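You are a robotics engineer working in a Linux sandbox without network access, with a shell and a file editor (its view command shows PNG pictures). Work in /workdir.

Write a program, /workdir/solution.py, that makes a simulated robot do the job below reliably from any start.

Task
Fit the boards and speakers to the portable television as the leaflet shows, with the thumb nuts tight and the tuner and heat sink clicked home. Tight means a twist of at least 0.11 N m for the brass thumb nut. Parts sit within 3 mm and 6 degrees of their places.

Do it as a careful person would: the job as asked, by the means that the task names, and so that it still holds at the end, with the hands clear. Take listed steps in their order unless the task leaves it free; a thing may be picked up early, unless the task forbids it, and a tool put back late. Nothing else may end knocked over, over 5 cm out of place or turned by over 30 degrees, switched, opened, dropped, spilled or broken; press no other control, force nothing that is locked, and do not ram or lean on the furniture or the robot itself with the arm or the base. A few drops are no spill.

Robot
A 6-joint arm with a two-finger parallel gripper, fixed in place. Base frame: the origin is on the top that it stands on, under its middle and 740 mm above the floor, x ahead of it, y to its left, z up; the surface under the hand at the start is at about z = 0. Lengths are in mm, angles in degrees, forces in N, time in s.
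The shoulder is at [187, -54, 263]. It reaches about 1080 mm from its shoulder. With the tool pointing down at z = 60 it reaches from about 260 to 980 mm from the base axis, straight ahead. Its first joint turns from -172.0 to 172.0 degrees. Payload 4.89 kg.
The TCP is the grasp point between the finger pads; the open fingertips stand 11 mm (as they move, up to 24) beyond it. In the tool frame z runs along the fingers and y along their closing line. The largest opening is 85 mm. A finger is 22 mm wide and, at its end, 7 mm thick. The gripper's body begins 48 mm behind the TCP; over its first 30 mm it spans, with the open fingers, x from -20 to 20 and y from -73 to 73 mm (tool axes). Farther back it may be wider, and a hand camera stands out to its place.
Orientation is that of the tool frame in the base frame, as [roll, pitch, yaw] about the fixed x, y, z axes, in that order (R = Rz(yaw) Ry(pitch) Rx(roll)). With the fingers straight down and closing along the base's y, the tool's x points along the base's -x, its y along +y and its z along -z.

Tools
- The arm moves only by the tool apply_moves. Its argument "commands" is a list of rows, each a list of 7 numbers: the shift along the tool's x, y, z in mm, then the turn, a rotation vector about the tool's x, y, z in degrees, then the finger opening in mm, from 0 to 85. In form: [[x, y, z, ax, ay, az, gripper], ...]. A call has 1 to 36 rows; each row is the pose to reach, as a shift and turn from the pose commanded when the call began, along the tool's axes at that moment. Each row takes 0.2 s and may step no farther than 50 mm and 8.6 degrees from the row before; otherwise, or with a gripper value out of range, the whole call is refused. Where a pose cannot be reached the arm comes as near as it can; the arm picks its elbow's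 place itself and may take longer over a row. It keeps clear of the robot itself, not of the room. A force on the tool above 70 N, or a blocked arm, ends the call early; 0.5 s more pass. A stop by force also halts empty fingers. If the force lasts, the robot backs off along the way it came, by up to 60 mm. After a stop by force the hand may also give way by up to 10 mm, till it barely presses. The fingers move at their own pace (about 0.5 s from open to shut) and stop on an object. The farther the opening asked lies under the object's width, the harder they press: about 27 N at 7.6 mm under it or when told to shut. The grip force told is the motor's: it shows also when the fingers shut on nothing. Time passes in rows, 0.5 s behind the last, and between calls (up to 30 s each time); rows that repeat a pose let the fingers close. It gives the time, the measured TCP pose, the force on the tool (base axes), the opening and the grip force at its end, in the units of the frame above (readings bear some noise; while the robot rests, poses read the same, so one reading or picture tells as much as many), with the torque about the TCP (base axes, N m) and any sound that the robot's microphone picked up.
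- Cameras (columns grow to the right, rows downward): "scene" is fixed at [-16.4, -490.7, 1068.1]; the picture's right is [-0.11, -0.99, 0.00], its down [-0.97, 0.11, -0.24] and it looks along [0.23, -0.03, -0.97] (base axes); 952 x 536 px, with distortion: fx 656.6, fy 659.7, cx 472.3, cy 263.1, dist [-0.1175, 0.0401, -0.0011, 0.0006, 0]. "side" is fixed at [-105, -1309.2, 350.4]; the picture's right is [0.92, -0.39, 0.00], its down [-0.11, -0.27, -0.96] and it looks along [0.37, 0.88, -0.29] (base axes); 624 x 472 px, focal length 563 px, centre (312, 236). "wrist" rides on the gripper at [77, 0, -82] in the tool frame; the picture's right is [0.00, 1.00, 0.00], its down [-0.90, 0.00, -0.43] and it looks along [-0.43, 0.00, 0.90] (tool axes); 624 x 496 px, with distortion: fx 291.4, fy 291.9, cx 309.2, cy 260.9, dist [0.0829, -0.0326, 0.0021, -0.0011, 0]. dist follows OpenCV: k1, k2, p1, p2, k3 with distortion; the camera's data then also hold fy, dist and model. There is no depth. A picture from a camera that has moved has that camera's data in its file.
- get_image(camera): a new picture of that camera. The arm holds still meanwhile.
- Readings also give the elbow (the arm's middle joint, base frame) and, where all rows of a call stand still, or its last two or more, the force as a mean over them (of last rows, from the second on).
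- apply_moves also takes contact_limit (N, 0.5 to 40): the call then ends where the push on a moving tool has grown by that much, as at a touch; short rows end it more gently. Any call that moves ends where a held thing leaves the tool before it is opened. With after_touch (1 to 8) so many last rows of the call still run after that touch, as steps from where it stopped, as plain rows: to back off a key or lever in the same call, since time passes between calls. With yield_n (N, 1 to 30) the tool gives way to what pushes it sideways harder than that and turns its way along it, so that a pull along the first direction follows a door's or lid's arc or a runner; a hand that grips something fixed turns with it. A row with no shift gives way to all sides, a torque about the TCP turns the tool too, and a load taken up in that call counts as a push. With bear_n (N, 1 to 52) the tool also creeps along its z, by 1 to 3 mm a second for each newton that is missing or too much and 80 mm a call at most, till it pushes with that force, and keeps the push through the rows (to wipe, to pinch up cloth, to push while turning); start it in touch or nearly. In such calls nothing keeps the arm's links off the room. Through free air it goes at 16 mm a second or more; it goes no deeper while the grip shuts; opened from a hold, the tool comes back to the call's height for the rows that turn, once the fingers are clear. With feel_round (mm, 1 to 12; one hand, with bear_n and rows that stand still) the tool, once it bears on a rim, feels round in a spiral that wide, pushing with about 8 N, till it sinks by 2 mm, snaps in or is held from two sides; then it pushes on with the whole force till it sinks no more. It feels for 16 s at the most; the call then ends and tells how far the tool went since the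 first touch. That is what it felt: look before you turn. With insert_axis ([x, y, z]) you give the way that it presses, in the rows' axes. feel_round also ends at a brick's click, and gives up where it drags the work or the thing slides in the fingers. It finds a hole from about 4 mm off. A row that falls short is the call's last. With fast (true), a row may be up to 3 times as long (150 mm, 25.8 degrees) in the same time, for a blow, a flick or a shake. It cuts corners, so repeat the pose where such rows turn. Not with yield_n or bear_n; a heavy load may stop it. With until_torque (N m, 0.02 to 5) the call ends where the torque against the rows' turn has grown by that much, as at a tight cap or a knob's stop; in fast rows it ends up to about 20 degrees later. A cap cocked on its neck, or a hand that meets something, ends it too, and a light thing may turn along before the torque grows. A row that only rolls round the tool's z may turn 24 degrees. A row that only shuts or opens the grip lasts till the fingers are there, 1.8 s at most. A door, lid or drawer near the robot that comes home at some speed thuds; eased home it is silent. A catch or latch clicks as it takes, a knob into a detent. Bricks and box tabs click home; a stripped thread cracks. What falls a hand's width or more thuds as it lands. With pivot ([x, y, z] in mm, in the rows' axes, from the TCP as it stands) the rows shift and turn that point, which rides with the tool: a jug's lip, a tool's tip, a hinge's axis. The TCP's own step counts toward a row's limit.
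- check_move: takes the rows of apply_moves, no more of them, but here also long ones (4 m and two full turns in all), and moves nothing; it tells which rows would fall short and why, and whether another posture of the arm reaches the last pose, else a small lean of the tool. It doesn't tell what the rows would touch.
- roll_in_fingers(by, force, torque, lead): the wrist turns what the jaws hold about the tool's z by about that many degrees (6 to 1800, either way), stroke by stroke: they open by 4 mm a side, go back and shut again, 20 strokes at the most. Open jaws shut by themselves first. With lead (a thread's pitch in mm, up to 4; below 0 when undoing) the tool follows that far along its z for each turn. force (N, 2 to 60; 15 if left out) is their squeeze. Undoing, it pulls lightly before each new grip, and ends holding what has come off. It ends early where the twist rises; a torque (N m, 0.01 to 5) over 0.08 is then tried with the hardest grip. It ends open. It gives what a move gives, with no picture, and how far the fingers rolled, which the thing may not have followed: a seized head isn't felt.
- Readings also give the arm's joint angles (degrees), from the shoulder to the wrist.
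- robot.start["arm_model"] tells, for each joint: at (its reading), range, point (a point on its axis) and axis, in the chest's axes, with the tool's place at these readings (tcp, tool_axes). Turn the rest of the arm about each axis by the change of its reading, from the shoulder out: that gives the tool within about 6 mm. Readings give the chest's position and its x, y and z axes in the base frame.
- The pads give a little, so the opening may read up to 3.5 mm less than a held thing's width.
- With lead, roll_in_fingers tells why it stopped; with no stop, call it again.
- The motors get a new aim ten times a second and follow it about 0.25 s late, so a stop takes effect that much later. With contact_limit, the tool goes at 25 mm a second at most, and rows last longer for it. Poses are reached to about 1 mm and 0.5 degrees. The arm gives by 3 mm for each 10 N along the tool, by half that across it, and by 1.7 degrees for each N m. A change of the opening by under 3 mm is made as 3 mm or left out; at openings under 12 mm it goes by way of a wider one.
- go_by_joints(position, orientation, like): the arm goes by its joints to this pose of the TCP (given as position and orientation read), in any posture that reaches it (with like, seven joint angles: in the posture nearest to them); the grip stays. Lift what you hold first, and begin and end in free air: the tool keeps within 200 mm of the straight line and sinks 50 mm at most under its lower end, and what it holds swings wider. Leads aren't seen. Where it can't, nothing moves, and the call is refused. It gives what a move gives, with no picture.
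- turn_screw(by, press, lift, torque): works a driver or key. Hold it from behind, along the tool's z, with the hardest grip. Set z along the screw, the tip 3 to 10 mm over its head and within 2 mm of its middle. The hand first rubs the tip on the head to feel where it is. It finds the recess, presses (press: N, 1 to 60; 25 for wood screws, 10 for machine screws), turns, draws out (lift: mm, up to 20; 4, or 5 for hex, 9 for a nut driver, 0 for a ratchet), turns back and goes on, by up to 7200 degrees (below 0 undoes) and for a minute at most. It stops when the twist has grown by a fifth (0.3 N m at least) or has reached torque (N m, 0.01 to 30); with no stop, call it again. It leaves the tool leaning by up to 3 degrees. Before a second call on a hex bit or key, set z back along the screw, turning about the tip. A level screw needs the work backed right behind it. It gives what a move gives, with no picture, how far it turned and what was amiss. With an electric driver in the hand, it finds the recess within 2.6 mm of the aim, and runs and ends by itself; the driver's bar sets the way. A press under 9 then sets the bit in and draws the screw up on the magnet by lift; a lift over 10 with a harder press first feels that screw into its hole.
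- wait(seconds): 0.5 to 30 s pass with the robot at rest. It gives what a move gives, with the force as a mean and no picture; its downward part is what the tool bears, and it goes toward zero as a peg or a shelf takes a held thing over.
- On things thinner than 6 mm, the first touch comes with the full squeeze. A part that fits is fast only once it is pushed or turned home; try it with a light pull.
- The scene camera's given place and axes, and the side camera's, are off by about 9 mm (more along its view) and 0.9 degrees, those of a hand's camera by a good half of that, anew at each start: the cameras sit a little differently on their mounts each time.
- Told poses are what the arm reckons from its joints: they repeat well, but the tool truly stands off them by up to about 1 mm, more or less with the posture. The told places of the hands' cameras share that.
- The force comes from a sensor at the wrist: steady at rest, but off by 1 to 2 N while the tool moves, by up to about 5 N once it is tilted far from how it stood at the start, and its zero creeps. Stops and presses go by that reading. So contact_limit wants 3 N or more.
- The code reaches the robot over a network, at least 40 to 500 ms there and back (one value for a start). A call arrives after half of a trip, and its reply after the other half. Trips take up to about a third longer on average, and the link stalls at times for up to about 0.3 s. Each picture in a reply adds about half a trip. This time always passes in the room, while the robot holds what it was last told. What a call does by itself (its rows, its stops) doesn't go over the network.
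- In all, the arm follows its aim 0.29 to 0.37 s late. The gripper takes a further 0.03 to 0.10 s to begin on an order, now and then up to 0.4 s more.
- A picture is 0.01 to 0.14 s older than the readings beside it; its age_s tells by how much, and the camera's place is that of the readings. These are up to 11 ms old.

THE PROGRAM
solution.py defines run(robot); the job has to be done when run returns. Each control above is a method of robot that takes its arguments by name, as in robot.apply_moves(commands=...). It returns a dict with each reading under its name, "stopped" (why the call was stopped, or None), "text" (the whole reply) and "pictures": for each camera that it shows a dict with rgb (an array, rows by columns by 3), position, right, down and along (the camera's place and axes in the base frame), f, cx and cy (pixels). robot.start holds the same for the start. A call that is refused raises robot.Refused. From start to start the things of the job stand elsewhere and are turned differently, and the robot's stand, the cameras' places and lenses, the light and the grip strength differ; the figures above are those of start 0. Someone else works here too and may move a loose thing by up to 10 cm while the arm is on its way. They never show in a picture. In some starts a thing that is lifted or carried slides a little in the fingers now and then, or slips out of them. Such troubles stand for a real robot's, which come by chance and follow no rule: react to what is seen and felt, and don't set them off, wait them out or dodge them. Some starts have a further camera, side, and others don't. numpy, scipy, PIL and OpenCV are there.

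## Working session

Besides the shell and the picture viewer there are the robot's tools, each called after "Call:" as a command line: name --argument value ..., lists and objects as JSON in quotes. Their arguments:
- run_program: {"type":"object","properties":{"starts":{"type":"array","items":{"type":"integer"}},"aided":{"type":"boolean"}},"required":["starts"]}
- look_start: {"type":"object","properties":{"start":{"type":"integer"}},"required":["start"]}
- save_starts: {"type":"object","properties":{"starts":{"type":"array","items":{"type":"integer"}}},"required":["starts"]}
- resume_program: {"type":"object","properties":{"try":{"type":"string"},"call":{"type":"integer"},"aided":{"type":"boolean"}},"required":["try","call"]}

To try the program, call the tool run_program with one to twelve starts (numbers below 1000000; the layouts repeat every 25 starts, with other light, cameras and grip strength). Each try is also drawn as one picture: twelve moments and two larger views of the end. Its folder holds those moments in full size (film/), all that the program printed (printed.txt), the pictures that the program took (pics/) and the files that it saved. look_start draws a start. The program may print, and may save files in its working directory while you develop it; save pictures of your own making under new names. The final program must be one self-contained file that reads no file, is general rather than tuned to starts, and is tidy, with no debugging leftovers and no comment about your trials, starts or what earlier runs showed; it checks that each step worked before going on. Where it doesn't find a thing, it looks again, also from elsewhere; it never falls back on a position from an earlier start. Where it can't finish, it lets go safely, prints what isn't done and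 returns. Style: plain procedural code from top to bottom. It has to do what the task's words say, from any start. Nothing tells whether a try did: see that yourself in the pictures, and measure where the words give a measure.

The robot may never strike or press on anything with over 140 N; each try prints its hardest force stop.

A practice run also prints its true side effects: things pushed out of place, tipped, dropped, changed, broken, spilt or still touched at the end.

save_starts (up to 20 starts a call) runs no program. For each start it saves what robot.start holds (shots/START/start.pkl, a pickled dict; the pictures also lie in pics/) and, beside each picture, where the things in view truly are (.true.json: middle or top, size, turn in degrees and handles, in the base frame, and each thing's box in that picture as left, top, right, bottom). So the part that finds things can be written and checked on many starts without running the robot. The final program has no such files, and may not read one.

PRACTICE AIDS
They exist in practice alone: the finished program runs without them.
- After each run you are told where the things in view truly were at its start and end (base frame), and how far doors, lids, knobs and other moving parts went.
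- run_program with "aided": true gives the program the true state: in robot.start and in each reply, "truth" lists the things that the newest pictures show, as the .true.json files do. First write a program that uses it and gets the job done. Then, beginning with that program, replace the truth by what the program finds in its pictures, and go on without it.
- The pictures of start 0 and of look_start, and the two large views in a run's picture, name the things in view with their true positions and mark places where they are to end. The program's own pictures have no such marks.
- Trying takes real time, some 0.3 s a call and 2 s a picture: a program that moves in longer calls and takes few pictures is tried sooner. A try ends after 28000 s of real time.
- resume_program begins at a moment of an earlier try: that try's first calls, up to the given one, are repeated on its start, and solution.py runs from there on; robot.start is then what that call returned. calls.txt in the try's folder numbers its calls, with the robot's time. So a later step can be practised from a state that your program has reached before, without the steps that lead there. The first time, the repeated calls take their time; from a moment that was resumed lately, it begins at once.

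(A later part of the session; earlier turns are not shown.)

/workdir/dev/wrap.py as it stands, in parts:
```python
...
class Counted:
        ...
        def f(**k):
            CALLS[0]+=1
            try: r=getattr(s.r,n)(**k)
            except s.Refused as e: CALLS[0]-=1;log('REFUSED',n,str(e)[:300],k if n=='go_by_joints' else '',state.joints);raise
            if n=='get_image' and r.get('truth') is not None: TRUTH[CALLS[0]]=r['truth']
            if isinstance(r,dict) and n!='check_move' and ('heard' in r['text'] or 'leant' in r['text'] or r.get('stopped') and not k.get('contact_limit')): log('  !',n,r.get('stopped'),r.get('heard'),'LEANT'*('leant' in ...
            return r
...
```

```bash
cd /workdir; cat src/b_models.py src/c_fit.py
```

```text
# ---------------------------------------------------------------- models

def oblong(length, width, x=0.0, y=0.0):
    return np.array([[-1, -1], [1, -1], [1, 1], [-1, 1]]) * [length / 2, width / 2] + [x, y]


def oval(length, width, x=0.0, y=0.0):
    angles = np.radians(np.arange(0, 360, 15))
    return np.c_[np.cos(angles), np.sin(angles)] * [length / 2, width / 2] + [x, y]


def disc(diameter, x=0.0, y=0.0):
    return oval(diameter, diameter, x, y)


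def solid(outline, low, high, top=1.0, sides=0.4, crease=True):
    """An upright prism. top and sides weigh its edges in a fit; without crease only its silhouette counts."""
    return Bag(outline=outline, low=low, high=high, top=top, sides=sides, crease=crease, sign=0, face=UP)


def block(outline, low, high):
    """A prism that only hides things and stands in the way."""
    return solid(outline, low, high, 0, 0)


def mark(outline, height, sign=0, weight=1.0, face=UP):
    """A flat outline that is brighter (1) or darker (-1) inside, or either (0)."""
    return Bag(outline=outline, low=height, high=height, top=weight, sides=0, crease=True, sign=sign * face[2], face=face)


def make_model(pieces, spacing=3.0):
    """Edge samples, half-spaces and boxes (middle, half sizes, corner radius) of solids and marks."""
    samples, hulls, boxes = [], [], []

    def add_edge(a, b, face, other, crease, sign, weight):
        count = max(1, round(norm(b - a) / spacing))
        for share in (np.arange(count) + 0.5) / count if weight else ():
            samples.append(np.r_[a + share * (b - a), (b - a) / norm(b - a), face, other, crease, sign, weight])

    for piece in pieces:
        corners = np.c_[piece.outline, np.zeros(len(piece.outline))]
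        along = np.roll(corners, -1, 0) - corners
        outward = np.cross(along, UP) / norm(along, axis=1)[:, None]
        low, high, flat = piece.low * UP, piece.high * UP, piece.low == piece.high
        for k, (a, b) in enumerate(zip(corners, corners + along)):
            beside = piece.face if flat else outward[k]
            add_edge(a + high, b + high, piece.face, beside, piece.crease, piece.sign, piece.top)
            add_edge(a + low, b + low, -UP, outward[k], piece.crease, 0, piece.sides / 2)
            add_edge(a + low, a + high, outward[k - 1], outward[k], False, 0, piece.sides)
        if not flat:
            hulls.append((np.r_[outward, [UP, -UP]], np.r_[(outward * corners).sum(1), piece.high, -piece.low]))
            half = (np.ptp(corners, axis=0) + high - low) / 2
            boxes.append(np.r_[corners.mean(0) + (low + high) / 2, half, half[0] * (len(corners) > 4)])
    table = np.array(samples).reshape(-1, 15)
    return Bag(points=table[:, :3], along=table[:, 3:6], face=table[:, 6:9], other=table[:, 9:12],
               crease=table[:, 12] > 0, sign=table[:, 13], weight=table[:, 14], hulls=hulls, boxes=np.array(boxes))


def ring_model(*pieces):
    return make_model([*pieces, mark(disc(5.6), pieces[0].high - 0.3, -1, 0.5), mark(disc(5.6), 0.3, -1, 0.5, -UP)])


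def board_model(pieces):
    holes = [mark(disc(size, x), THICK, sign, 0.6) for x in (-88, 88) for size, sign in ((12.3, 0), (5.6, -1))]
    return make_model([solid(oblong(200, 56), 0, THICK, 1, 0)] + holes + pieces, 4)


# The television's frame lies on the table under its middle: x along it, y toward the leaflet.
PLATE, STUD_TOP, PEG_TOP, THICK = 34.0, 58.0, 54.0, 1.6
STUDS = [(-138, 70), (38, 70), (-38, -2), (138, -2)]
PEGS = [(-140, -78), (-40, -78), (40, -78), (140, -78)]

TV = make_model(
    [block(oblong(370, 258), 0, 12), block(oblong(348, 232), 12, 31), solid(oblong(340, 224), 32, PLATE, 0.2, 0.4, False),
     mark(oblong(60, 28, -125, -4), PLATE, 1, 0.5)]
    + [block(oblong(16, 62, x), 12, 36) for x in (-178, 178)]
    + [mark(disc(6, x, y), PLATE + 0.2, -1, 0.7) for x in (-160, 0, 160) for y in (-102, 102)]
    + [mark(oblong(3, 28, 74.8 + 8 * k, 88), PLATE + 0.1, -1, 0.3) for k in range(11)]
    + [solid(disc(5, *at), PLATE, STUD_TOP - 1, 0, 0.7) for at in STUDS]
    + [solid(disc(5, *at), PLATE, PEG_TOP - 3, 0, 0.7) for at in PEGS])
TV_SPACE = make_model([block(oblong(352, 236), 0, 75)])

# The bench's fixed equipment, in the same frame: the boards' rack, the instruments, the wall and the test leads.
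RACK = make_model([block(oblong(172, 132, -302.5, -36), 0, 4)]
                  + [block(oblong(172, 8, -302.5, y), 4, 16) for y in (-94, 22)])
EQUIPMENT = make_model(
    [block(oblong(420, 160, 575, 252), 0, 8), block(oblong(290, 90, 592, 97), 0, 90),
     block(oblong(400, 280, 935, 190), 0, 360), block(oblong(4000, 200, 0, 475), 0, 2000),
     block(oblong(900, 900, -1030, 0), 0, 150)]
    + [block(oblong(400, width, tip + 200, y), 0, 13) for tip, y, width in
       ((480, 15, 24), (507, -25, 16), (477, -66, 16), (510, -105, 16), (470, -145, 16))])

# A leaning card such as the leaflet, and the robot's stand and the table top in the base frame.
CARD = make_model([block(oblong(420, 303, 0, 151.5), -20, -0.5), mark(oblong(420, 303, 0, 151.5), 0, 1)], 10)
LEAN = turn(x=61)
CARD_FOOT = make_model([block(oblong(424, 165, 0, 90), 0, 5)])
STAND = make_model([block(disc(250), 0, 60), block(oblong(290, 354, 16, -54), 58, 102),
                    block(disc(54, -78, -178), 100, 1100)])
TABLE = make_model([block(oblong(5000, 5000), -100, 0)])

# The parts, each with its origin under its middle.
SPACER, BUSH = ring_model(solid(disc(13), 0, 12)), ring_model(solid(disc(15), 0, 10))
NUT = ring_model(solid(disc(19.8), 4.5, 14), solid(disc(12), 0, 4.5, 0))
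NUT_COLLAR = make_model([mark(disc(12), 18.5)], 2)
BROWN = board_model([solid(oblong(30, 22), THICK, 24.2), solid(disc(16, -41, 8), THICK, 21.6),
                     solid(oblong(18, 8, -42, -18), THICK, 13.6), solid(oblong(20, 7, 40, -20), THICK, 9.4)])
GREEN = board_model([solid(oblong(17.5, 13, 0, 21.7), THICK, 14.3), solid(oblong(16, 6, 60, -20), THICK, 6.4),
                     mark(oblong(40.8, 28.8, -30, -8), 6.1, 1), mark(oblong(35, 35, 31, -6), 6.1, 1),
                     mark(oblong(18, 18, 31, -6), 3, -1, 0.5)])
TUNER_CASE = make_model([block(oblong(35.7, 23.7), 0, 16)])
TUNER = make_model([solid(oblong(35.7, 23.7), 0, 16), mark(oblong(26, 12), 16.3, 1, 0.5),
                    block(oblong(8, 10, -8, -17), 4, 12)])
FINS = [mark(oblong(0.1, 26, x), 18, 0, 0.15) for x in np.linspace(-10.2, 10.2, 6)]
SINK_TOP = make_model(FINS, 2)
SINK = make_model([solid(oblong(30, 30), 0, 3.5, 0.5, 2), block(oblong(22, 30), 3.5, 17.8)] + FINS
                  + [solid(oblong(1.4, 30, x), 3.5, 18, 0.7, 0.5, False) for x in (-14.3, 14.3)], 2)
SPEAKER = make_model([solid(oblong(74, 34), 0, 23, 0.5), solid(oblong(118, 18), 10, 12.4, 1, 0),
                      mark(oval(61.8, 27.8), 24.4, 0, 0.7)] + [mark(disc(6.8, x), 12.4, 0, 0.5) for x in (-50, 50)])


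# ---------------------------------------------------------------- pictures and edge fitting

def edge_directions(log):
    """The doubled angle of the edge at each pixel, as a vector that is about 1 long on a clear edge."""
    dx, dy = cv2.Sobel(log, -1, 1, 0, scale=1 / 8), cv2.Sobel(log, -1, 0, 1, scale=1 / 8)
    ones = np.ones((1, 3), np.float32)
    xx, yy, xy = (cv2.transform(square, ones) for square in (dx * dx, dy * dy, dx * dy))
    return np.dstack([xx - yy, 2 * xy]) / (xx + yy + 0.06 ** 2)[..., None]


def make_view(picture, eye, screens=()):
    """A picture with its lens, the camera's pose and the things that ride in front of the camera."""
    rgb = cv2.GaussianBlur(picture["rgb"].astype(np.float32), (0, 0), 0.6)
    log = np.log(rgb + 10)
    return Bag(rgb=rgb, log=log, grain=edge_directions(log), eye=eye, screens=list(screens),
               focus=np.array([picture["f"], picture.get("fy", picture["f"])]),
               centre=np.array([picture["cx"], picture["cy"]]), lens=picture.get("dist", np.zeros(5)))


def project(view, points):
    q = (points - view.eye[:3, 3]) @ view.eye[:3, :3]
    depth = np.maximum(q[..., 2], 1e-3)
    x, y = q[..., 0] / depth, q[..., 1] / depth
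    k1, k2, p1, p2 = view.lens[:4]
    r = np.minimum(x * x + y * y, 2.2)
    s = 1 + r * (k1 + r * k2) + 2 * (p1 * y + p2 * x)
    return np.stack([x * s + p2 * r, y * s + p1 * r], -1) * view.focus + view.centre


def sample(image, pixels):
    return cv2.remap(image, np.clip(pixels, -9, 9999).astype(np.float32), None, cv2.INTER_LINEAR)


def hidden(points, eye, model, pose):
    """Which points the model's solids hide from the eye."""
    local = inv(pose)
    points = carry(local, points)
    rays = carry(local, eye) - points
    result = np.zeros(len(points), bool)
    for normals, offsets in model.hulls:
        rate = rays @ normals.T + 1e-9
        reach = (offsets - 0.1 - points @ normals.T) / rate
        result |= np.where(rate < 0, reach, 0).max(1) < np.where(rate > 0, reach, 1).min(1)
    return result


def shown(view, points, others=()):
    """Which points lie in the picture with neither the hand nor the other things in front of them."""
    pixels = project(view, points)
    keep = np.all((pixels > 3) & (pixels < np.subtract(view.rgb.shape[1::-1], 4)), 1)
    for model, pose in [*view.screens, *others]:
        keep[keep] = ~hidden(points[keep], view.eye[:3, 3], model, pose)
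    return keep


def edges_seen(model, pose, view, others=()):
    """The model's edge samples that the view shows: their numbers, pixels and inward normals."""
    sight = carry(inv(pose), view.eye[:3, 3]) - model.points
    face, other = (sight * model.face).sum(1) > 0, (sight * model.other).sum(1) > 0
    seen = np.flatnonzero((face != other) | (face & model.crease))
    points = carry(pose, model.points[seen])
    pixels = project(view, points)
    along = project(view, carry(pose, model.points[seen] + 0.1 * model.along[seen])) - pixels
    keep = shown(view, points, [(model, pose), *others])
    normals = along[:, ::-1] * [1, -1] / (norm(along, axis=1)[:, None] + 1e-9)
    return seen[keep], pixels[keep], normals[keep]


def find_edges(view, pixels, normals, signs, reach):
    """How far along each normal the best edge lies in the picture, and how clear it is (0 to 1)."""
    steps = np.arange(-reach - 1, reach + 1.1, 0.5)
    profile = sample(view.rgb, pixels[:, None] + normals[:, None] * steps[:, None])
    slope = (profile[:, 2:] - profile[:, :-2]) / (profile.mean((1, 2), keepdims=True) + 10)
    strength = norm(slope, axis=2) * (signs[:, None] * slope.sum(2) >= 0)
    before, here, after = strength[:, :-2], strength[:, 1:-1], strength[:, 2:]
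    clear = here ** 2 / (here ** 2 + 0.06 ** 2) * (here > before) * (here >= after)
    best = (clear * here ** 0.3 * np.exp(-0.7 * (steps[2:-2] / reach) ** 2)).argmax(1)
    before, here, after, clear = (a[np.arange(len(best)), best] for a in (before, here, after, clear))
    return steps[2:-2][best] + 0.25 * np.clip((after - before) / (2 * here - before - after + 1e-6), -1, 1), clear


def adjust(model, views, arrange, slack, reaches, others=()):
    """Edge fit over free numbers. arrange(numbers) gives the model's pose and each view's camera pose.

    slack is how far each number is likely to lie from zero. Returns the numbers and the share of edges that agree.
    """
    slack = np.array(slack, float)
    numbers, support = np.zeros(len(slack)), 0.0

    def arranged(values):
        pose, eyes = arrange(values)
        return pose, [Bag(**{**vars(view), "eye": eye}) for view, eye in zip(views, eyes)]

    for reach in reaches:
        pose, current = arranged(numbers)
        nudged = [arranged(numbers + 0.01 * unit) for unit in np.eye(len(slack))]
        rows = []
        for k, view in enumerate(current):
            seen, pixels, normals = edges_seen(model, pose, view, others)
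            if len(seen):
                offsets, clear = find_edges(view, pixels, normals, model.sign[seen], reach)
                moves = [project(moved[k], carry(place, model.points[seen])) - pixels for place, moved in nudged]
                rates = [(move * normals).sum(1) / 0.01 for move in moves]
                rows.append(np.c_[offsets, clear, model.weight[seen], np.transpose(rates) * slack])
        if sum(map(len, rows)) < 8:
            return numbers, 0.0
        table = np.concatenate(rows)
        (offsets, clear, weights), rates = table[:, :3].T, table[:, 3:]
        step = np.zeros(len(slack))
        for width in np.geomspace(reach, reach / 4, 4):
            trust = weights * clear / (1 + ((offsets - rates @ step) / width) ** 2) ** 2
            step = np.linalg.solve((rates.T * trust) @ rates + np.eye(len(slack)),
                                   (rates.T * trust) @ offsets - numbers / np.maximum(slack, 1e-9))
        numbers = numbers + step * slack
        support = np.average(clear * np.exp(-(offsets - rates @ step) ** 4), weights=weights)
    return numbers, support


def fit(model, pose, views, slack, reaches=(4, 3, 2, 1.5), others=(), frame=None):
    """Refine a pose; slack holds its likely error along and about its own axes, or those of the frame."""
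    frame = pose if frame is None else frame
    eyes, within = [view.eye for view in views], inv(frame) @ pose
    numbers, support = adjust(model, views, lambda n: (frame @ to_pose(n) @ within, eyes), slack, reaches, others)
    return frame @ to_pose(numbers) @ within, support


def best_of(fits):
    return max(fits, key=lambda result: result[1], default=(None, 0.0))


def scan(model, poses, views, span, step):
    """Slide each pose over a level grid. Returns (score, pose) for each, the best match of edge directions first."""
    ticks = np.arange(-span, span + step / 2, step)
    grid = np.array([(x, y, 0) for x in ticks for y in ticks])
    scales = [view.focus[0] / norm(poses[0][:3, 3] - view.eye[:3, 3]) for view in views]
    grains = [cv2.GaussianBlur(view.grain, (0, 0), max(0.6 * step * scale, 0.3)) for view, scale in zip(views, scales)]
    results = []
    for pose in poses:
        scores, total = np.zeros(len(grid)), 0.15 * model.weight.sum() * len(views)
        for view, grain in zip(views, grains):
            seen, _, normals = edges_seen(model, pose, view)
            if len(seen):
                wanted = np.c_[normals[:, 0] ** 2 - normals[:, 1] ** 2, 2 * normals.prod(1)] * model.weight[seen, None]
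                found = sample(grain, project(view, carry(pose, model.points[seen]) + grid[:, None]))
                scores, total = scores + (found * wanted).sum((1, 2)), total + model.weight[seen].sum()
        results.append((scores.max() / total, shift(*grid[scores.argmax()]) @ pose))
    return sorted(results, key=lambda result: -result[0])


def match(model, pose, views):
    """How well the pictures' edges run as the model's do at this pose: about 0 by chance, 0.5 at best."""
    return scan(model, [pose], views, 0, 0.5)[0][0]


# ---------------------------------------------------------------- spotting things by outline and colour

def likeness(colours, ranges):
    """How well colours (redness, blueness, brightness) lie within ranges, from 0 to 1."""
    low, high = np.transpose(ranges).astype(np.float32)
    return np.clip(np.minimum(colours - low, high - colours).min(-1) / 0.12 + 0.5, 0, 1)


def make_map(view, height, span, pitch, others):
    """The picture laid flat on a level plane round the place that the camera looks at, with colours and edge directions."""
    ahead = view.eye[:3, :3] @ [0, -0.2, 1]
    centre = view.eye[:3, 3] + ahead * (height - view.eye[2, 3]) / min(ahead[2], -0.6)
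    ticks = np.arange(-span, span, pitch, dtype=np.float32)
    points = np.dstack([*np.meshgrid(ticks + centre[0], ticks + centre[1]), np.full((len(ticks),) * 2, height)])
    log = sample(view.log, project(view, points))
    coarse = points[2::4, 2::4]
    visible = shown(view, coarse.reshape(-1, 3), others).reshape(coarse.shape[:2])
    level = log.mean(2)
    usual = np.median(level[2::4, 2::4][visible]) if visible.any() else 0
    colours = np.dstack([log[..., [0, 2]] - log[..., [1]] - state.white, level - usual])
    return Bag(points=points, pitch=pitch, colours=colours.astype(np.float32), grain=edge_directions(log),
               visible=cv2.resize(visible.astype(np.float32), level.shape))


def make_look(outlines, height, pitch, yaws, colour, patches=None):
    """How a thing's top looks: its outlines, and its colour within the first of them or within the patches."""
    return Bag(outlines=outlines, height=height, pitch=pitch, yaws=yaws, colour=colour, patches=patches or outlines[:1])


def spot(look, flat, most):
    """The likeliest poses of a thing on a map: where its top's outline and its colour both match."""
    shrink = max(1, round(look.pitch / flat.pitch))
    pitch = shrink * flat.pitch
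    colour, grain, points = (cv2.resize(image, None, fx=1 / shrink, fy=1 / shrink, interpolation=cv2.INTER_AREA)
                             for image in (likeness(flat.colours, look.colour) * flat.visible, flat.grain, flat.points))
    grain = cv2.split(cv2.GaussianBlur(grain, (0, 0), 0.7))
    model = make_model([mark(outline, 0) for outline in look.outlines], pitch)
    size = int(norm(model.points, axis=1).max() / pitch) + 3
    best, best_yaw = np.zeros_like(colour), np.zeros_like(colour)
    for yaw in look.yaws:
        spin = turn(z=yaw)
        face, edges = np.zeros((2 * size + 1,) * 2, np.float32), np.zeros((2, 2 * size + 1, 2 * size + 1), np.float32)
        for outline in look.patches:
            cv2.fillPoly(face, [np.round(16 * (outline @ spin[:2, :2].T / pitch + size)).astype(np.int32)], 1.0, shift=4)
        x, y = np.round(carry(spin, model.points)[:, :2] / pitch + size).astype(int).T
        a, b = carry(spin, model.along)[:, :2].T
        for kernel, wanted in zip(edges, (b * b - a * a, -2 * a * b)):
            np.add.at(kernel, (y, x), wanted / len(wanted))
        score = sum(map(correlate, grain, edges)) * np.maximum(correlate(colour, face / face.sum()), 0)
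        best_yaw[score > best] = yaw
        best = np.maximum(best, score)
    found = []
    while len(found) < most and best.max() > 0.08:
        y, x = np.unravel_index(best.argmax(), best.shape)
        found.append(Bag(score=best[y, x], point=points[y, x], yaw=best_yaw[y, x]))
        cv2.circle(best, (int(x), int(y)), int(0.7 * size), 0, -1)
    return found


def correlate(image, kernel):
    return cv2.filter2D(image, -1, kernel, borderType=cv2.BORDER_CONSTANT)


def along_sight(eye, point, height):
    """Where the line of sight through a point meets another height."""
    return eye + (point - eye) * (height - eye[2]) / (point[2] - eye[2])
```

View /workdir/runs/029_start381/film.png

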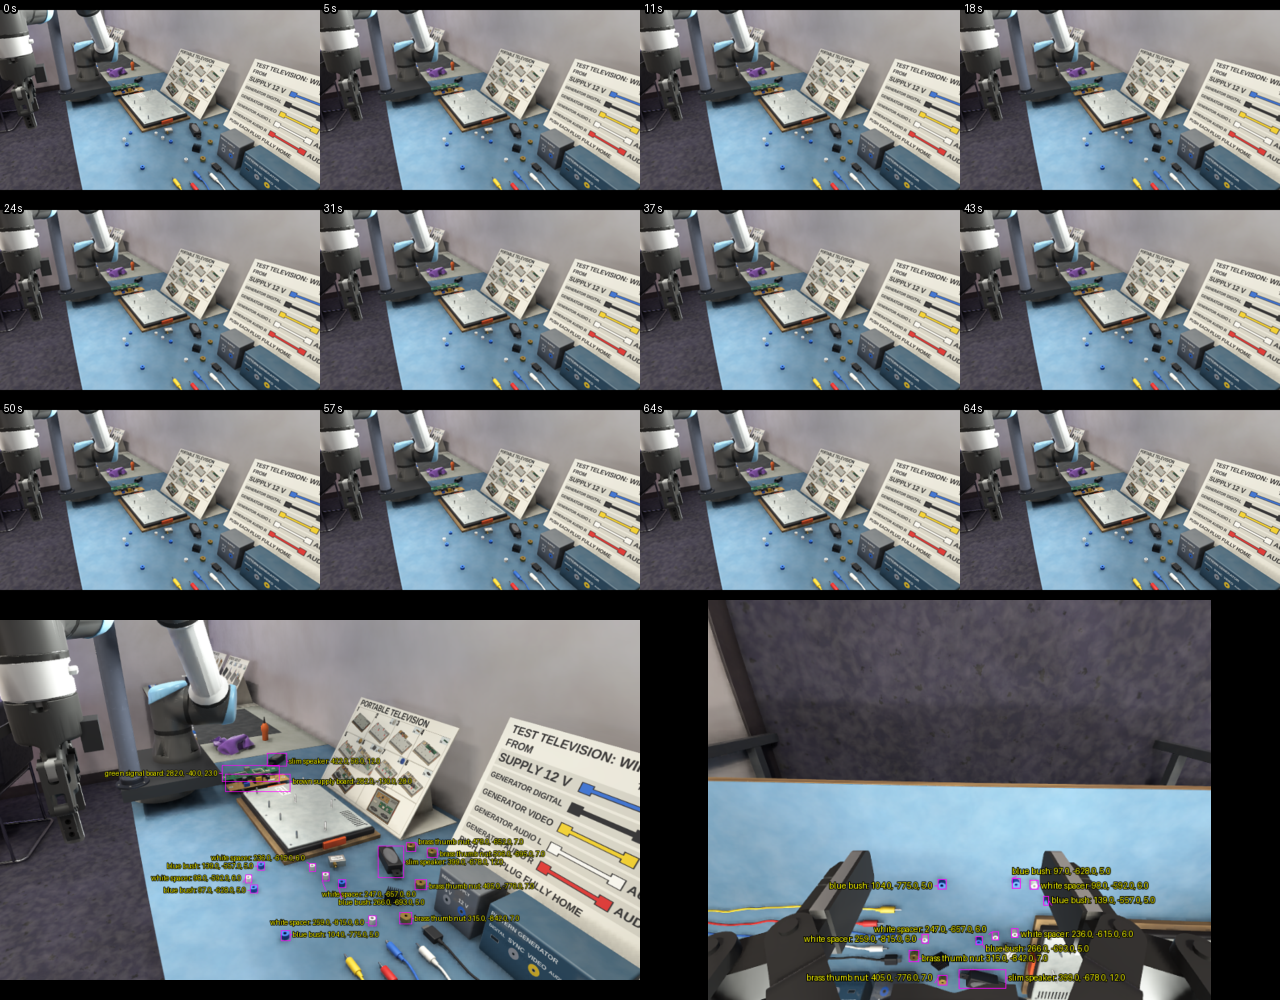

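```bash
cd /workdir; cat dev/wrap.py dev/m9.py dev/dv.py; ls runs/029_start381/pics runs/029_start381/film; cat src/d_arm.py src/e_move.py
```

```text
import pickle, time, os
np.set_printoptions(suppress=True, linewidth=220, precision=2)
def rp(p): return np.r_[p[:3,3],heading(p),tilt(p)]
def log(*a): print(f"[{CALLS[0]} {state.reply['t']:.0f}]",*[round(float(x),2) if isinstance(x,(float,np.floating)) else x for x in a],file=open('log.txt','a'))
CALLS=[0];TRUTH={}
class Counted:
    def __init__(s,r): s.r=r;s.start=r.start;s.Refused=r.Refused
    def __getattr__(s,n):
        def f(**k):
            CALLS[0]+=1
            try: r=getattr(s.r,n)(**k)
            except s.Refused as e: CALLS[0]-=1;log('REFUSED',n,str(e)[:300],k if n=='go_by_joints' else '',state.joints);raise
            if n=='get_image' and r.get('truth') is not None: TRUTH[CALLS[0]]=r['truth']
            if isinstance(r,dict) and n!='check_move' and ('heard' in r['text'] or 'leant' in r['text'] or r.get('stopped') and not k.get('contact_limit')): log('  !',n,r.get('stopped'),r.get('heard'),'LEANT'*('leant' in r['text']),np.round(r['position']))
            return r
        return f
def thin(v): return Bag(**{**vars(v),'rgb':np.round(v.rgb).astype(np.uint8),'log':None,'grain':None})
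def thick(v): v.rgb=v.rgb.astype(np.float32);v.log=np.log(v.rgb+10);return v
def keep(tag):
    d={k:v for k,v in vars(state).items() if k not in('robot','reply')}
    for k in('lookouts','tv_views'): d[k]=[thin(v) for v in d.get(k,[])]
    if tag not in(0,5,6): d['lookouts']=None
    pickle.dump((d,CALLS[0]),open(f'state_{tag}.pkl','wb'));log('KEPT',tag)
def restore(robot,path):
    d,CALLS[0]=pickle.load(open(path,'rb'));vars(state).update(d);state.robot=robot;note(robot.start)
    state.lookouts=[thick(v) for v in pickle.load(open(os.path.dirname(path)+'/state_%d.pkl'%max(k for k in(0,5,6) if k<=int(path.split('_')[-1][:-4])),'rb'))[0]['lookouts']];state.tv_views=[thick(v) for v in state.tv_views]
    if 'fixtures' in vars(state): place_room(state.tv,vars(state).pop('fixtures')[5][1])
    else: place_room(state.tv,state.room[5][1])
    state.built=[(k.model,state.tv@p) for k,p in STEPS[:int(path.split('_')[-1][:-4])]];state.last_known=state.tv;state.spurned=set();state.tried=[]
    for p in state.parts: p.kind=[k for k in vars(KINDS).values() if k.name==p.kind.name][0]

_snap=snap;VIEWS=[]
def snap():
    v=_snap();v.call=CALLS[0];VIEWS.append(dict(call=CALLS[0],told=v.told,tool=state.tool,opening=state.reply['opening'],mount=state.mount));return v
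def dump():
    pickle.dump((VIEWS,{k:v for k,v in vars(state).items() if k in('tv','mount','white','room')}),open('views.pkl','wb'));pickle.dump(TRUTH,open('truth.pkl','wb'))
_run=run;_fit_part=fit_part
def fit_part(*a):
    keep(len(state.built));return _fit_part(*a)
def run(robot):
    try: _run(Counted(robot))
    except Exception:
        import traceback;t=traceback.format_exc();log(t);print('CRASH',t.splitlines()[-1])
    finally: dump()
import sys,glob,json,pickle,os
sys.path.insert(0,'/workdir/dev')
exec(''.join(open(f).read() for f in sorted(glob.glob('/workdir/src/[a-x]_*.py'))))
np.set_printoptions(suppress=True,linewidth=200,precision=2)
def told(c):
    T=np.eye(4);T[:3,:3]=Rotation.from_matrix(np.array([c['right'],c['down'],c['along']]).T).as_matrix();T[:3,3]=c['position'];return T
def oldviews(run):
    X,_=pickle.load(open('/workdir/dev/cal0.pkl','rb'));vs=[]
    for o in pickle.load(open(f'/workdir/runs/{run}/out.pkl','rb')):
        v=make_view(o['c'],told(o['c'])@to_pose(X));v.raw=told(o['c']);v.r=o['r']
        T=np.eye(4);T[:3,:3]=Rotation.from_euler('xyz',o['r']['orientation'],degrees=True).as_matrix();T[:3,3]=o['r']['position'];v.screens=[(hand_model(o['r']['opening']),T)];vs.append(v)
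    return vs
def show(view,items,zoom=3,pad=12,size=None,gain=1):
    pts=[edges_seen(m,p,view) for m,p in items];allp=np.concatenate([p[1] for p in pts])
    if not len(allp): return np.zeros((size or 50,size or 50,3),np.uint8)
    lo=allp.min(0)-pad;hi=allp.max(0)+pad
    if size: zoom=size/max(hi-lo);mid=(lo+hi)/2;lo=mid-size/zoom/2;dim=(size,size)
    else: dim=tuple(((hi-lo)*zoom).astype(int))
    M=np.array([[zoom,0,-lo[0]*zoom],[0,zoom,-lo[1]*zoom]])
    im=cv2.warpAffine(np.clip(255*(view.rgb[:,:,::-1]/255)**(1/gain),0,255).astype(np.uint8),M,dim,flags=cv2.INTER_CUBIC)
    for q in allp: cv2.circle(im,tuple(np.round((q-lo)*zoom*16).astype(int)),16,(255,0,255),-1,cv2.LINE_AA,4)
    return im
def sheet(ims,cols,name='a'):
    h=max(i.shape[0] for i in ims);w=max(i.shape[1] for i in ims)
    out=np.zeros((h*((len(ims)+cols-1)//cols),w*cols,3),np.uint8)
    for k,i in enumerate(ims): out[k//cols*h:k//cols*h+i.shape[0],k%cols*w:k%cols*w+i.shape[1]]=i
    cv2.imwrite(f'/workdir/pics/{name}.png',out)
def rp(p): return np.r_[p[:3,3],heading(p),tilt(p)]
def measure_rect(views,pose,L,Wd,x,y,z,sign,kind=None,zs=0.01):
    kind=kind or oblong;v=np.array([L,Wd,x,y,z],float)
    for reach in (4,3,2,1.5,1.5):
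        m=make_model([mark(kind(*v[:4]),v[4],sign)],1.5);A=[];b=[]
        for view in views:
            s,px,n=edges_seen(m,pose,view)
            if not len(s): continue
            o,c=find_edges(view,px,n,m.sign[s],reach);P=m.points[s];J=[]
            for d in (np.c_[(P[:,0]-v[2])/v[0],0*P[:,:2]],np.c_[0*P[:,0],(P[:,1]-v[3])/v[1],0*P[:,0]],[1,0,0],[0,1,0],[0,0,1]):
                J.append(((project(view,carry(pose,P+.01*np.array(d)))-px)*n).sum(1)/.01)
            w=np.sqrt(c/(1+(o/reach*2)**2)**2);A.append(np.transpose(J)*w[:,None]);b.append(o*w)
        if not A: return None
        A=np.concatenate(A);b=np.concatenate(b);v+=np.linalg.solve(A.T@A+np.diag([.01,.01,.01,.01,1/zs**2]),A.T@b)
    return v
log=print
class Lazy:
    def __init__(s,run):
        s.d=glob.glob(f'/workdir/runs/{run}')[0];V,S=pickle.load(open(s.d+'/views.pkl','rb'));vars(state).update(S);convert(0);state.parts=[];state.held=None;s.S=S
        s.V={o['call']:o for o in V}
        fs=sorted((f for f in glob.glob(s.d+'/pics/*_wrist.png') if not f.endswith('/000_wrist.png')),key=lambda f:int(os.path.basename(f).split('_')[0]))
        if len(fs)!=len(V): print('pics',len(fs),len(V))
        s.F=dict(zip(s.V,fs))
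    def __contains__(s,c): return c in s.F
    def __getitem__(s,call):
        f,o=s.F[call],s.V[call];c=json.load(open(f[:-3]+'json'));c['rgb']=cv2.imread(f)[:,:,::-1]
        v=make_view(c,o['told']@s.S['mount'],[(hand_model(o['opening']),o['tool'])]);v.told=o['told'];v.tool=o['tool'];v.call=call;v.file=f;return v
def loadrun(run):
    L=Lazy(run);return [L[c] for c in L.F]
NAMES={'white spacer':'spacer','blue bush':'bush','brass thumb nut':'nut','brown supply board':'brown','green signal board':'green','silver tuner':'tuner','black heat sink':'sink','slim speaker':'speaker'}
def truth(start):
    out=[]
    for f in glob.glob(f'/workdir/shots/{start%25}/pics/*.true.json'):
        for t in json.load(open(f))['things']:
            if t['name'] in NAMES and not any(o[0]==NAMES[t['name']] and norm(np.subtract(o[1],t['centre']))<3 for o in out): out.append((NAMES[t['name']],np.array(t['centre']),t['yaw'],t.get('tilt',0)))
    return out
def convert(n):
    if 'fixtures' in vars(state):
        f=vars(state).pop('fixtures');place_room(state.tv,f[5][1]);state.spurned=set()
    else: place_room(state.tv,state.room[5][1])
    state.spurned=set();state.built=[(k.model,state.tv@p) for k,p in STEPS[:n]]
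def loadstate(run,n):
    S,_=pickle.load(open(f'/workdir/runs/{run}/state_{n}.pkl','rb'));vars(state).update(S);convert(n)
    for p in state.parts: p.kind=[k for k in vars(KINDS).values() if k.name==p.kind.name][0]
runs/029_start381/film:
00_0s.png
01_5s.png
02_11s.png
03_18s.png
04_24s.png
05_31s.png
06_37s.png
07_43s.png
08_50s.png
09_57s.png
10_64s.png
11_64s.png

runs/029_start381/pics:
000_scene.json
000_scene.png
000_side.json
000_side.png
000_wrist.json
000_wrist.png
# ---------------------------------------------------------------- the arm and what it must keep clear of

SHOULDER = np.array([60.0, 0.0, 263.0])
UPPER, FORE, OFFSET, LINK, HAND = 425.0, 392.0, 133.5, 100.0, 242.0
LIMITS = np.array([[-167, -92, 9, -64, -150, -172], [167, 109, 156, 270, 150, 172]])
DOWN = np.diag([-1.0, 1.0, -1.0, 1.0])


def cross(a, b):
    return np.array([a[1] * b[2] - a[2] * b[1], a[2] * b[0] - a[0] * b[2], a[0] * b[1] - a[1] * b[0]])


def joints_for(tool, side):
    """Joint angles for a tool pose with the wrist bent to this side (1 or -1), or None."""
    z = tool[:3, 2]
    wrist = tool[:3, 3] - HAND * z - SHOULDER
    if norm(wrist[:2]) < OFFSET + 20:
        return None
    pan = np.arctan2(wrist[1], wrist[0]) - np.arcsin(OFFSET / norm(wrist[:2]))
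    ahead, left = np.array([np.cos(pan), np.sin(pan), 0]), np.array([-np.sin(pan), np.cos(pan), 0])
    if abs(z @ left) > 0.85:
        return None
    pitch = np.arctan2(-side * z @ ahead, -side * z[2])
    link = np.sin(pitch) * UP - np.cos(pitch) * ahead
    u, v = (wrist + LINK * link) @ ahead, (wrist + LINK * link)[2]
    bend = (u * u + v * v - UPPER ** 2 - FORE ** 2) / (2 * UPPER * FORE)
    if abs(bend) > 1:
        return None
    elbow = np.arccos(bend)
    lift = np.arctan2(u, v) - np.arctan2(FORE * np.sin(elbow), UPPER + FORE * bend)
    roll = np.arctan2(cross(link, tool[:3, 0]) @ z, link @ tool[:3, 0])
    joints = np.degrees([pan, lift, elbow, lift + elbow - pitch, side * np.arccos(z @ left), roll])
    joints[[0, 3]] = (joints[[0, 3]] + [180, 76]) % 360 - [180, 76]
    return joints if np.all((LIMITS[0] < joints) & (joints < LIMITS[1])) else None


def rod(a, b, radius, count):
    share = np.linspace(0, 1, count)[:, None]
    return np.c_[a + share * (b - a), np.full(count, radius)]


def arm_shape(joints):
    """The tool's pose and balls (x, y, z, radius) along the upper arm, the forearm and the wrist."""
    pan, lift, elbow, wrist_pitch, bend, roll = np.radians(joints)
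    ahead, left = np.array([np.cos(pan), np.sin(pan), 0]), np.array([-np.sin(pan), np.cos(pan), 0])
    knee = SHOULDER + UPPER * (np.sin(lift) * ahead + np.cos(lift) * UP)
    end = knee + FORE * (np.sin(lift + elbow) * ahead + np.cos(lift + elbow) * UP)
    pitch = lift + elbow - wrist_pitch
    link = np.sin(pitch) * UP - np.cos(pitch) * ahead
    wrist = end + OFFSET * left - LINK * link
    z = np.cos(bend) * left - np.sin(bend) * (np.sin(pitch) * ahead + np.cos(pitch) * UP)
    x = np.cos(roll) * link + np.sin(roll) * cross(z, link)
    tool = np.eye(4)
    tool[:3] = np.c_[x, cross(z, x), z, wrist + HAND * z]
    upper = np.r_[rod(SHOULDER - 150 * UP, SHOULDER + 20 * UP, 60, 6),
                  rod(SHOULDER + 38 * left, SHOULDER + 158 * left, 60, 4),
                  rod(SHOULDER + 138 * left, knee + 138 * left, 50, 12)]
    fore = rod(knee + 7 * left, end + 7 * left, 40, 12)
    fore[:3, 3] = 66, 60, 54
    joint = np.r_[rod(end - 13 * left, end + 127 * left, 40, 4), rod(wrist + 110 * link, wrist, 40, 4),
                  rod(wrist - 20 * z, wrist + 60 * z, 40, 3)]
    return tool, upper, fore, joint


def finger_length(opening):
    """How far the fingertips stand beyond the TCP."""
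    return np.sqrt(57.1 ** 2 - (opening / 2 - 4.9) ** 2) - 32.3


def hand_shape(opening):
    """Balls that fill the fingers, the gripper's body and the camera, in the tool's frame."""
    tip, y = finger_length(opening), opening / 2
    finger = [(x, y + out, tip - 1.75, 1.75) for x in np.linspace(-9.25, 9.25, 5) for out in (1.75, 5.25)]
    finger += [(x, y + r, tip - back, r) for back, r in ((7, 3.5), (14, 3.5), (23, 6), (34, 7))
               for x in (r - 11, 0, 11 - r)]
    finger += [(x, *rest) for x in (-7, 7)
               for rest in ((y + 11, tip - 50, 12), (y + 20, tip - 52, 12), (y / 2 + 12, -62, 12))]
    finger += [(0, y / 2 + 40, -62, 13), (0, 57, -80, 15)]
    body = [(0, 0, -105, 42), (0, 0, -145, 40), (82, 0, -100, 26), (55, 0, -122, 22), (-48, 0, -105, 22)]
    return np.r_[finger, np.multiply(finger, [1, -1, 1, 1]), body]


def hand_model(opening):
    """The parts of the hand that hide things from its camera."""
    tip, y = finger_length(opening), opening / 2
    links = (23, y, y + 9, tip + 0.5), (23, y, y + 14, tip - 18), (40, y, y + 36, tip - 36), (40, 8, y + 9, tip - 52)
    fingers = [block(oblong(length, far - near, 0, side * (near + far) / 2), -100, end)
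               for side in (-1, 1) for length, near, far, end in links]
    return make_model(fingers + [block(oblong(80, 90), -160, -62)])


def place_balls(pose, balls):
    return np.c_[carry(pose, balls[:, :3]), balls[:, 3]]


def pack_boxes(things):
    """The boxes of (model, pose) pairs as arrays in the base frame."""
    return Bag(middle=np.concatenate([carry(pose, model.boxes[:, :3]) for model, pose in things]),
               axes=np.array([pose[:3, :3] for model, pose in things for _ in model.boxes]),
               size=np.concatenate([model.boxes[:, 3:] for model, _ in things]))


def gap_to_boxes(balls, boxes, steep=1.0):
    """The least gap between balls and boxes; a gap above a box counts steep times."""
    local = np.abs((balls[None, :, :3] - boxes.middle[:, None]) @ boxes.axes)
    half, corner = boxes.size[:, None, :3], boxes.size[:, None, 3]
    beside = norm(np.maximum(local[..., :2] - half[..., :2] + corner[..., None], 0), axis=2) - corner - balls[:, 3]
    above = steep * (local[..., 2] - half[..., 2] - balls[:, 3])
    return (np.hypot(np.maximum(beside, 0), np.maximum(above, 0)) + np.minimum(np.maximum(beside, above), 0)).min()


def gap_between(a, b):
    return (norm(a[:, None, :3] - b[:, :3], axis=2) - a[:, None, 3] - b[:, 3]).min()


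def clearance(joints, hand, boxes, steep=1.0):
    """The gap between arm and room, or below zero where the arm comes too near itself."""
    tool, upper, fore, wrist = arm_shape(joints)
    hand = place_balls(tool, hand)
    own = min(gap_between(hand, np.r_[upper, fore]), gap_between(wrist, upper)) - 28
    if own < 0:
        return own
    wrist_gap = gap_to_boxes(wrist, boxes)
    return min(gap_to_boxes(hand, boxes, steep), gap_to_boxes(fore, boxes) - 25, max(wrist_gap - 15, (wrist_gap - 5) / 4))


# ---------------------------------------------------------------- moving

CRUISE = 80.0


def note(reply):
    """Keep a reply's readings."""
    state.reply = reply
    state.tool = shift(*reply["position"])
    state.tool[:3, :3] = Rotation.from_euler("xyz", reply["orientation"], degrees=True).as_matrix()
    state.joints = np.delete(reply["joint angles"], 2)
    state.side = 1 if state.joints[4] > 0 else -1
    state.sounds.append(reply.get("heard"))


def rows_for(poses):
    origin = inv(state.aim)
    return [[*map(float, to_row(origin @ pose)), float(state.grip)] for pose in poses]


def stride(a, b, step=46.0):
    """How many rows the way from a to b needs."""
    row = to_row(inv(a) @ b)
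    return max(norm(row[:3]) / step, norm(row[3:]) / 8)


def line(a, b, step=46.0):
    count = max(1, int(np.ceil(stride(a, b, step))))
    return [blend(a, b, k / count) for k in range(1, count + 1)]


def follow(poses, **options):
    """Move through the poses, a row each. Returns whether the last was reached."""
    poses = list(poses)
    while poses:
        count = 1
        while count < min(len(poses), 36) and norm(to_row(inv(state.aim) @ poses[count])[3:]) < 170:
            count += 1
        note(state.robot.apply_moves(commands=rows_for(poses[:count]), **options))
        end, poses = poses[count - 1], poses[count:]
        if state.reply["stopped"] or stride(end, state.tool, 8) > 1:
            state.aim = state.tool
            return False
        loaded = options or norm(state.reply["contact_force"]) > 4
        state.aim = end if loaded else blend(end, state.tool, 0.4)
    return True


def go_straight(goal, step=46.0):
    return follow(line(state.aim, goal, step) + [goal])


def set_fingers(opening):
    state.grip = opening
    note(state.robot.apply_moves(commands=rows_for([state.aim])))
    return state.reply["opening"]


def fixtures():
    """Model and pose of all that stays where it is."""
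    return state.room + state.built


def shapes(parts):
    return [(part.kind.model, part.pose) for part in parts]


def obstacles(without=None):
    return pack_boxes([(TABLE, np.eye(4))] + fixtures() + shapes(part for part in state.parts if part is not without))


def load_shape(model, grip):
    """Small balls just inside a held thing's foot and top, in the tool's frame."""
    points = [box[:3] + np.maximum(box[3:6] - [4, 4, 1], 0) * corner for box in model.boxes
              for corner in product(np.linspace(-1, 1, 2 + int(box[3] / 12)), (-1, 1), (-1, 1))]
    return place_balls(inv(grip), np.c_[points, np.ones(len(points))])


def path_gap(poses, side, hand, boxes):
    """The least clearance along a path, or -1 where the arm cannot follow it."""
    least, last = np.inf, None
    for pose in poses:
        joints = joints_for(pose, side)
        if joints is None or last is not None and np.abs(joints - last).max() > 40:
            return -1.0
        least, last = min(least, clearance(joints, hand, boxes, 3)), joints
        if least < 0:
            break
    return least


def lowest(tool, hand):
    balls = place_balls(tool, hand)
    return (balls[:, 2] - balls[:, 3]).min()


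def ways_up(pose, side, hand, boxes):
    """Paths from a pose to cruising height and above, moving aside where an overhang or the arm's reach asks for it."""
    rise = max(CRUISE - lowest(pose, hand), 0)
    slides = [(far * np.cos(a), far * np.sin(a)) for far in (25, 50, 90, 150) for a in np.radians(range(0, 360, 45))]
    for (margin, first), slide, knee in [((1, 0), (0, 0), 0), *product(((6, 20), (2, 20), (1, 2)), slides, (rise, 0))]:
        corners = [pose, shift(0, 0, first) @ pose, shift(*slide, max(knee, first)) @ pose] if any(slide) else [pose]
        corners.append(shift(*slide, max(rise, first)) @ pose)
        checked = [p for a, b in zip(corners, corners[1:]) for p in line(a, b, 12)]
        if path_gap(checked[1:] or checked, side, hand, boxes) > margin:
            break
    else:
        return []
    ways = [corners]
    for extra in (50, 110, 180, 260):
        top = shift(0, 0, extra) @ corners[-1]
        if path_gap(line(ways[-1][-1], top), side, hand, boxes) < 8:
            break
        ways.append(corners[:-1] + [top])
    return ways


def swing(a, b, hand, boxes, margin):
    """Tool poses along a straight line in joint space, or None where it comes too low or too near something."""
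    count = int(max(stride(arm_shape(a)[0], arm_shape(b)[0]), np.abs(b - a).max() / 10)) + 1
    while True:
        steps = np.linspace(a, b, count + 1)
        tools = [arm_shape(joints)[0] for joints in steps]
        longest = max(map(stride, tools, tools[1:]))
        if longest <= 1:
            break
        count = int(count * longest) + 1
    for joints, tool in zip(steps[:0:-1], tools[:0:-1]):
        if lowest(tool, hand) < CRUISE - 5 or clearance(joints, hand, boxes) < margin:
            return None
    return tools[1:]


def detour(a, b, side, hand, boxes, margin):
    """Tool poses from posture a to posture b by way of others, found by growing a random tree from each end."""
    dice, trees = np.random.default_rng(0), ([[a]], [[b]])
    for k in range(600):
        near, far = trees[k % 2], trees[1 - k % 2]
        path = near[dice.integers(len(near))]
        new = path[-1] + dice.normal(size=6) * [12, 15, 15, 15, 10, 30] * dice.choice([0.3, 1, 2])
        other = min(far, key=lambda way: norm(way[-1] - new))
        sound = joints_for(arm_shape(new)[0], side)
        if sound is not None and norm(sound - new) < 1 and swing(path[-1], new, hand, boxes, margin):
            near.append(path + [new])
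            if swing(new, other[-1], hand, boxes, margin):
                stops, poses = (near[-1] + other[::-1])[::-1 if k % 2 else 1], []
                while len(stops) > 1:
                    legs = ((n, swing(stops[0], stops[n], hand, boxes, margin)) for n in range(len(stops) - 1, 0, -1))
                    n, leg = next((n, leg) for n, leg in legs if leg)
                    stops, poses = stops[n:], poses + leg + leg[-1:]
                return poses
    return None


def through(corners):
    """Rows along straight lines, with a pause at each corner."""
    return [pose for a, b in zip(corners, corners[1:]) if stride(a, b) > 0.01 for pose in line(a, b) + [b]]


def find_route(start, goal, side, hand, boxes):
    """Rows from start to goal: up, across and down."""
    ups, downs = ways_up(start, side, hand, boxes), ways_up(goal, side, hand, boxes)
    pairs = sorted(product(range(len(ups)), range(len(downs))), key=sum)
    for k, (up, down) in enumerate((ups[i], downs[j]) for i, j in pairs + pairs[-1:]):
        a, b = joints_for(up[-1], side), joints_for(down[-1], side)
        margin = np.clip(0.8 * min(clearance(end, hand, boxes) for end in (a, b)), 1, 20)
        across = swing(a, b, hand, boxes, margin) if k < len(pairs) else detour(a, b, side, hand, boxes, margin)
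        if across:
            return through(up) + across + across[-1:] + through(down[::-1])
    return None


def in_reach(poses):
    """The robot's own verdict on a path."""
    rows = np.array(rows_for(poses[::-1][::len(poses) // 36 + 1][::-1]))
    for before, row in zip(rows, rows[1:]):
        if norm(row[3:6] - before[3:6]) > 180:
            row[3:6] *= 1 - 360 / norm(row[3:6])
    try:
        text = state.robot.check_move(commands=rows.tolist())["text"]
    except state.robot.Refused:
        return False
    if "fall short" in text: log("SHORT", text[:400], rows[-1])
    return "fall short" not in text


def change_side(hand, boxes):
    """Flip the wrist to its other posture, over the most open place."""
    places = [shift(*SHOULDER[:2]) @ turn(z=pan) @ shift(400, 0, 240) @ DOWN for pan in range(-130, 131, 10)]
    room = [min(gap_to_boxes(np.array([[*place[:2, 3], 480, 290]]), boxes), 60) - 0.1 * apart(place, state.tool)
            for place in places]
    for k in np.argsort(room)[::-1][:4]:
        here = places[k] @ turn(z=np.clip(state.joints[5], -120, 120) - joints_for(places[k], state.side)[5])
        route = find_route(state.aim, here, state.side, hand, boxes)
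        if route and in_reach(route) and follow(route):
            there = here @ turn(z=180)
            angles = Rotation.from_matrix(there[:3, :3]).as_euler("xyz", degrees=True).tolist()
            like = np.insert(joints_for(there, -state.side), 2, 0).tolist()
            try:
                note(state.robot.go_by_joints(position=there[:3, 3].tolist(), orientation=angles, like=like))
            except state.robot.Refused:
                continue
            state.aim = state.tool
            return


def travel(goal, side, opening=None):
    """Bring the tool to a pose by a clear way. Returns whether it got there."""
    hand = np.r_[hand_shape(state.reply["opening"]), hand_shape(state.grip if opening is None else opening)]
    if state.held:
        hand = np.r_[hand, load_shape(state.held.kind.model, state.held.pose)]
    boxes = obstacles()
    raised = shift(0, 0, 30) @ state.aim
    if not ways_up(state.aim, state.side, hand, boxes) and joints_for(raised, state.side) is not None:
        follow(line(state.aim, raised, 5), contact_limit=8)
    if side != state.side:
        change_side(hand, boxes)
    route = side == state.side and find_route(state.aim, goal, side, hand, boxes)
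    if not route or not in_reach(route):
        return False
    if state.held:
        route = [pose for a, b in zip([state.aim] + route, route) for pose in line(a, b, 20)]
    state.grip = state.grip if opening is None else opening
    return follow(route)


def effort(joints, origin):
    """About how many seconds lie between two postures."""
    return np.abs(joints - origin).max() / 40 + 15 * (joints[4] * origin[4] < 0)


def snap():
    """A picture from the hand's camera, placed by the tool's reading and the camera's mount."""
    picture = state.robot.get_image(camera="wrist")["pictures"]["wrist"]
    told = camera_pose(picture)
    told[:3, 3] = carry(state.tool, state.lens_place)
    view = make_view(picture, told @ state.mount, [(hand_model(state.reply["opening"]), state.tool)])
    view.told, view.tool, view.side, view.grip = told, state.tool, state.side, state.grip
    return view


def camera_pose(picture):
    pose = shift(*picture["position"])
    pose[:3, :3] = Rotation.from_matrix(np.transpose([picture["right"], picture["down"], picture["along"]])).as_matrix()
    return pose


def look_at(point, distance, near=None, slant=9):
    """A picture of a point from about straight above it, or from as steep a side and as near as the arm allows."""
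    near = state.joints if near is None else near
    hand, boxes = hand_shape(state.grip), obstacles()
    sight = pack_boxes(fixtures())
    first = heading(arm_shape(near)[0] @ DOWN)
    for stretch, berth in ((1, 20), (1, 6), (1.3, 6), (1.7, 6)):
        aim, options = np.append(state.lens_place + carry(turn(y=-slant), stretch * distance * UP), 1), []
        for lean, yaw, side in product((0, 15, -15, 30, -30, 45), range(0, 360, 30 if berth > 10 else 15), (1, -1)):
            axes = turn(z=first + yaw) @ turn(y=-lean) @ DOWN
            tool = shift(*(point - (axes @ aim)[:3])) @ axes
            joints = joints_for(tool, side)
            if joints is not None:
                options.append((effort(joints, near) + abs(lean) / 5, len(options), tool, joints, side))
        for _, _, tool, joints, side in sorted(options):
            ray = rod(carry(tool, state.lens_place), point + 45 * UP, 8, 12)
            if clearance(joints, hand, boxes) > berth and gap_to_boxes(ray, sight) > 0 and travel(tool, side):
                return snap()
    return None
```

Call:
save_starts --starts '[381]'

```text
shots/381: start.pkl, pics/000_scene.true.json, pics/000_wrist.true.json, pics/000_side.true.json
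```

```bash
cd /workdir; cat > /tmp/t1.py <<'E'
exec(open('/workdir/dev/dv.py').read())
for d in sorted(glob.glob('/workdir/shots/*/start.pkl'),key=lambda f:int(f.split('/')[-2])):
    s=pickle.load(open(d,'rb'))
    print(d.split('/')[-2],np.round(s['position']),np.round(s['orientation']),s['joint angles'])
E
python3 /tmp/t1.py
```

```text
0 [ -43. -589.  353.] [-180.    0. -180.] [-112.9, 13.5, 0.0, 88.4, 102.0, 90.0, -112.9]
1 [425.  97. 345.] [-180.    0. -180.] [-5.9, -17.9, 0.0, 119.7, 101.8, 90.0, -5.9]
2 [ 372. -372.  328.] [-180.    0. -180.] [-66.1, -1.0, 0.0, 108.4, 107.4, 90.0, -66.1]
3 [ 152. -622.  281.] [180.   0. 180.] [-93.9, 20.3, 0.0, 90.4, 110.7, 90.0, -93.9]
4 [ 326. -306.  311.] [ 180.    0. -180.] [-68.3, -12.1, 0.0, 120.8, 108.7, 90.0, -68.4]
5 [ 122. -588.  367.] [180.   0. 180.] [-97.1, 12.2, 0.0, 88.0, 100.2, 90.0, -97.1]
6 [ 406. -482.  319.] [-180.    0.  180.] [-67.4, 14.0, 0.0, 93.1, 107.0, 90.0, -67.4]
7 [ -40. -559.  344.] [-180.    0. -180.] [-113.8, 9.7, 0.0, 94.4, 104.1, 90.0, -113.8]
8 [ 472. -306.  338.] [-180.    0. -180.] [-51.8, 2.5, 0.0, 103.5, 106.1, 89.9, -51.8]
9 [ 361. -297.  367.] [-180.    0.  180.] [-63.0, -11.5, 0.0, 111.9, 100.4, 90.0, -63.0]
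10 [ 191. -394.  353.] [ 180.    0. -180.] [-90.4, -12.3, 0.0, 114.4, 102.1, 90.0, -90.4]
11 [444. -12. 301.] [ 180.    0. -180.] [-22.1, -15.0, 0.0, 124.5, 109.6, 90.0, -22.1]
12 [ 469. -193.  294.] [-180.    0. -180.] [-42.5, -4.0, 0.0, 116.7, 112.7, 90.0, -42.5]
13 [ 225. -495.  277.] [180.   0. 180.] [-86.5, 6.7, 0.0, 108.3, 115.0, 90.0, -86.4]
14 [563. 152. 366.] [180.   0. 180.] [2.1, 3.3, 0.0, 98.4, 101.8, 90.0, 2.2]
15 [540. -64. 310.] [180.   0. 180.] [-23.7, -0.4, 0.0, 110.7, 110.4, 90.0, -23.7]
16 [ 511. -304.  286.] [ 180.    0. -180.] [-48.2, 9.0, 0.0, 104.3, 113.4, 90.0, -48.3]
17 [ 434. -389.  287.] [-180.    0. -180.] [-60.5, 8.5, 0.0, 104.8, 113.4, 90.0, -60.5]
18 [374. 308. 302.] [-180.    0. -180.] [26.7, -6.3, 0.0, 117.4, 111.1, 90.0, 26.7]
19 [602. -81. 330.] [180.   0. 180.] [-22.7, 7.6, 0.0, 99.0, 106.6, 90.0, -22.6]
20 [ -30. -560.  273.] [-180.    0. -180.] [-112.8, 12.8, 0.0, 101.7, 114.4, 90.1, -112.8]
21 [-132. -765.  240.] [ 180.    0. -180.] [-113.9, 43.9, 0.0, 59.0, 103.0, 90.0, -113.8]
22 [ 316. -336.  325.] [-180.    0. -180.] [-71.3, -10.2, 0.0, 117.1, 107.0, 90.0, -71.3]
23 [ 461. -358.  264.] [180.   0. 180.] [-56.2, 9.6, 0.0, 107.1, 116.7, 90.0, -56.2]
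24 [ 125. -575.  293.] [-180.    0.  180.] [-97.0, 13.3, 0.0, 97.9, 111.1, 90.0, -97.0]
381 [-173. -756.  276.] [-180.    0. -180.] [-116.9, 43.4, 0.0, 54.4, 97.8, 90.0, -116.9]
```

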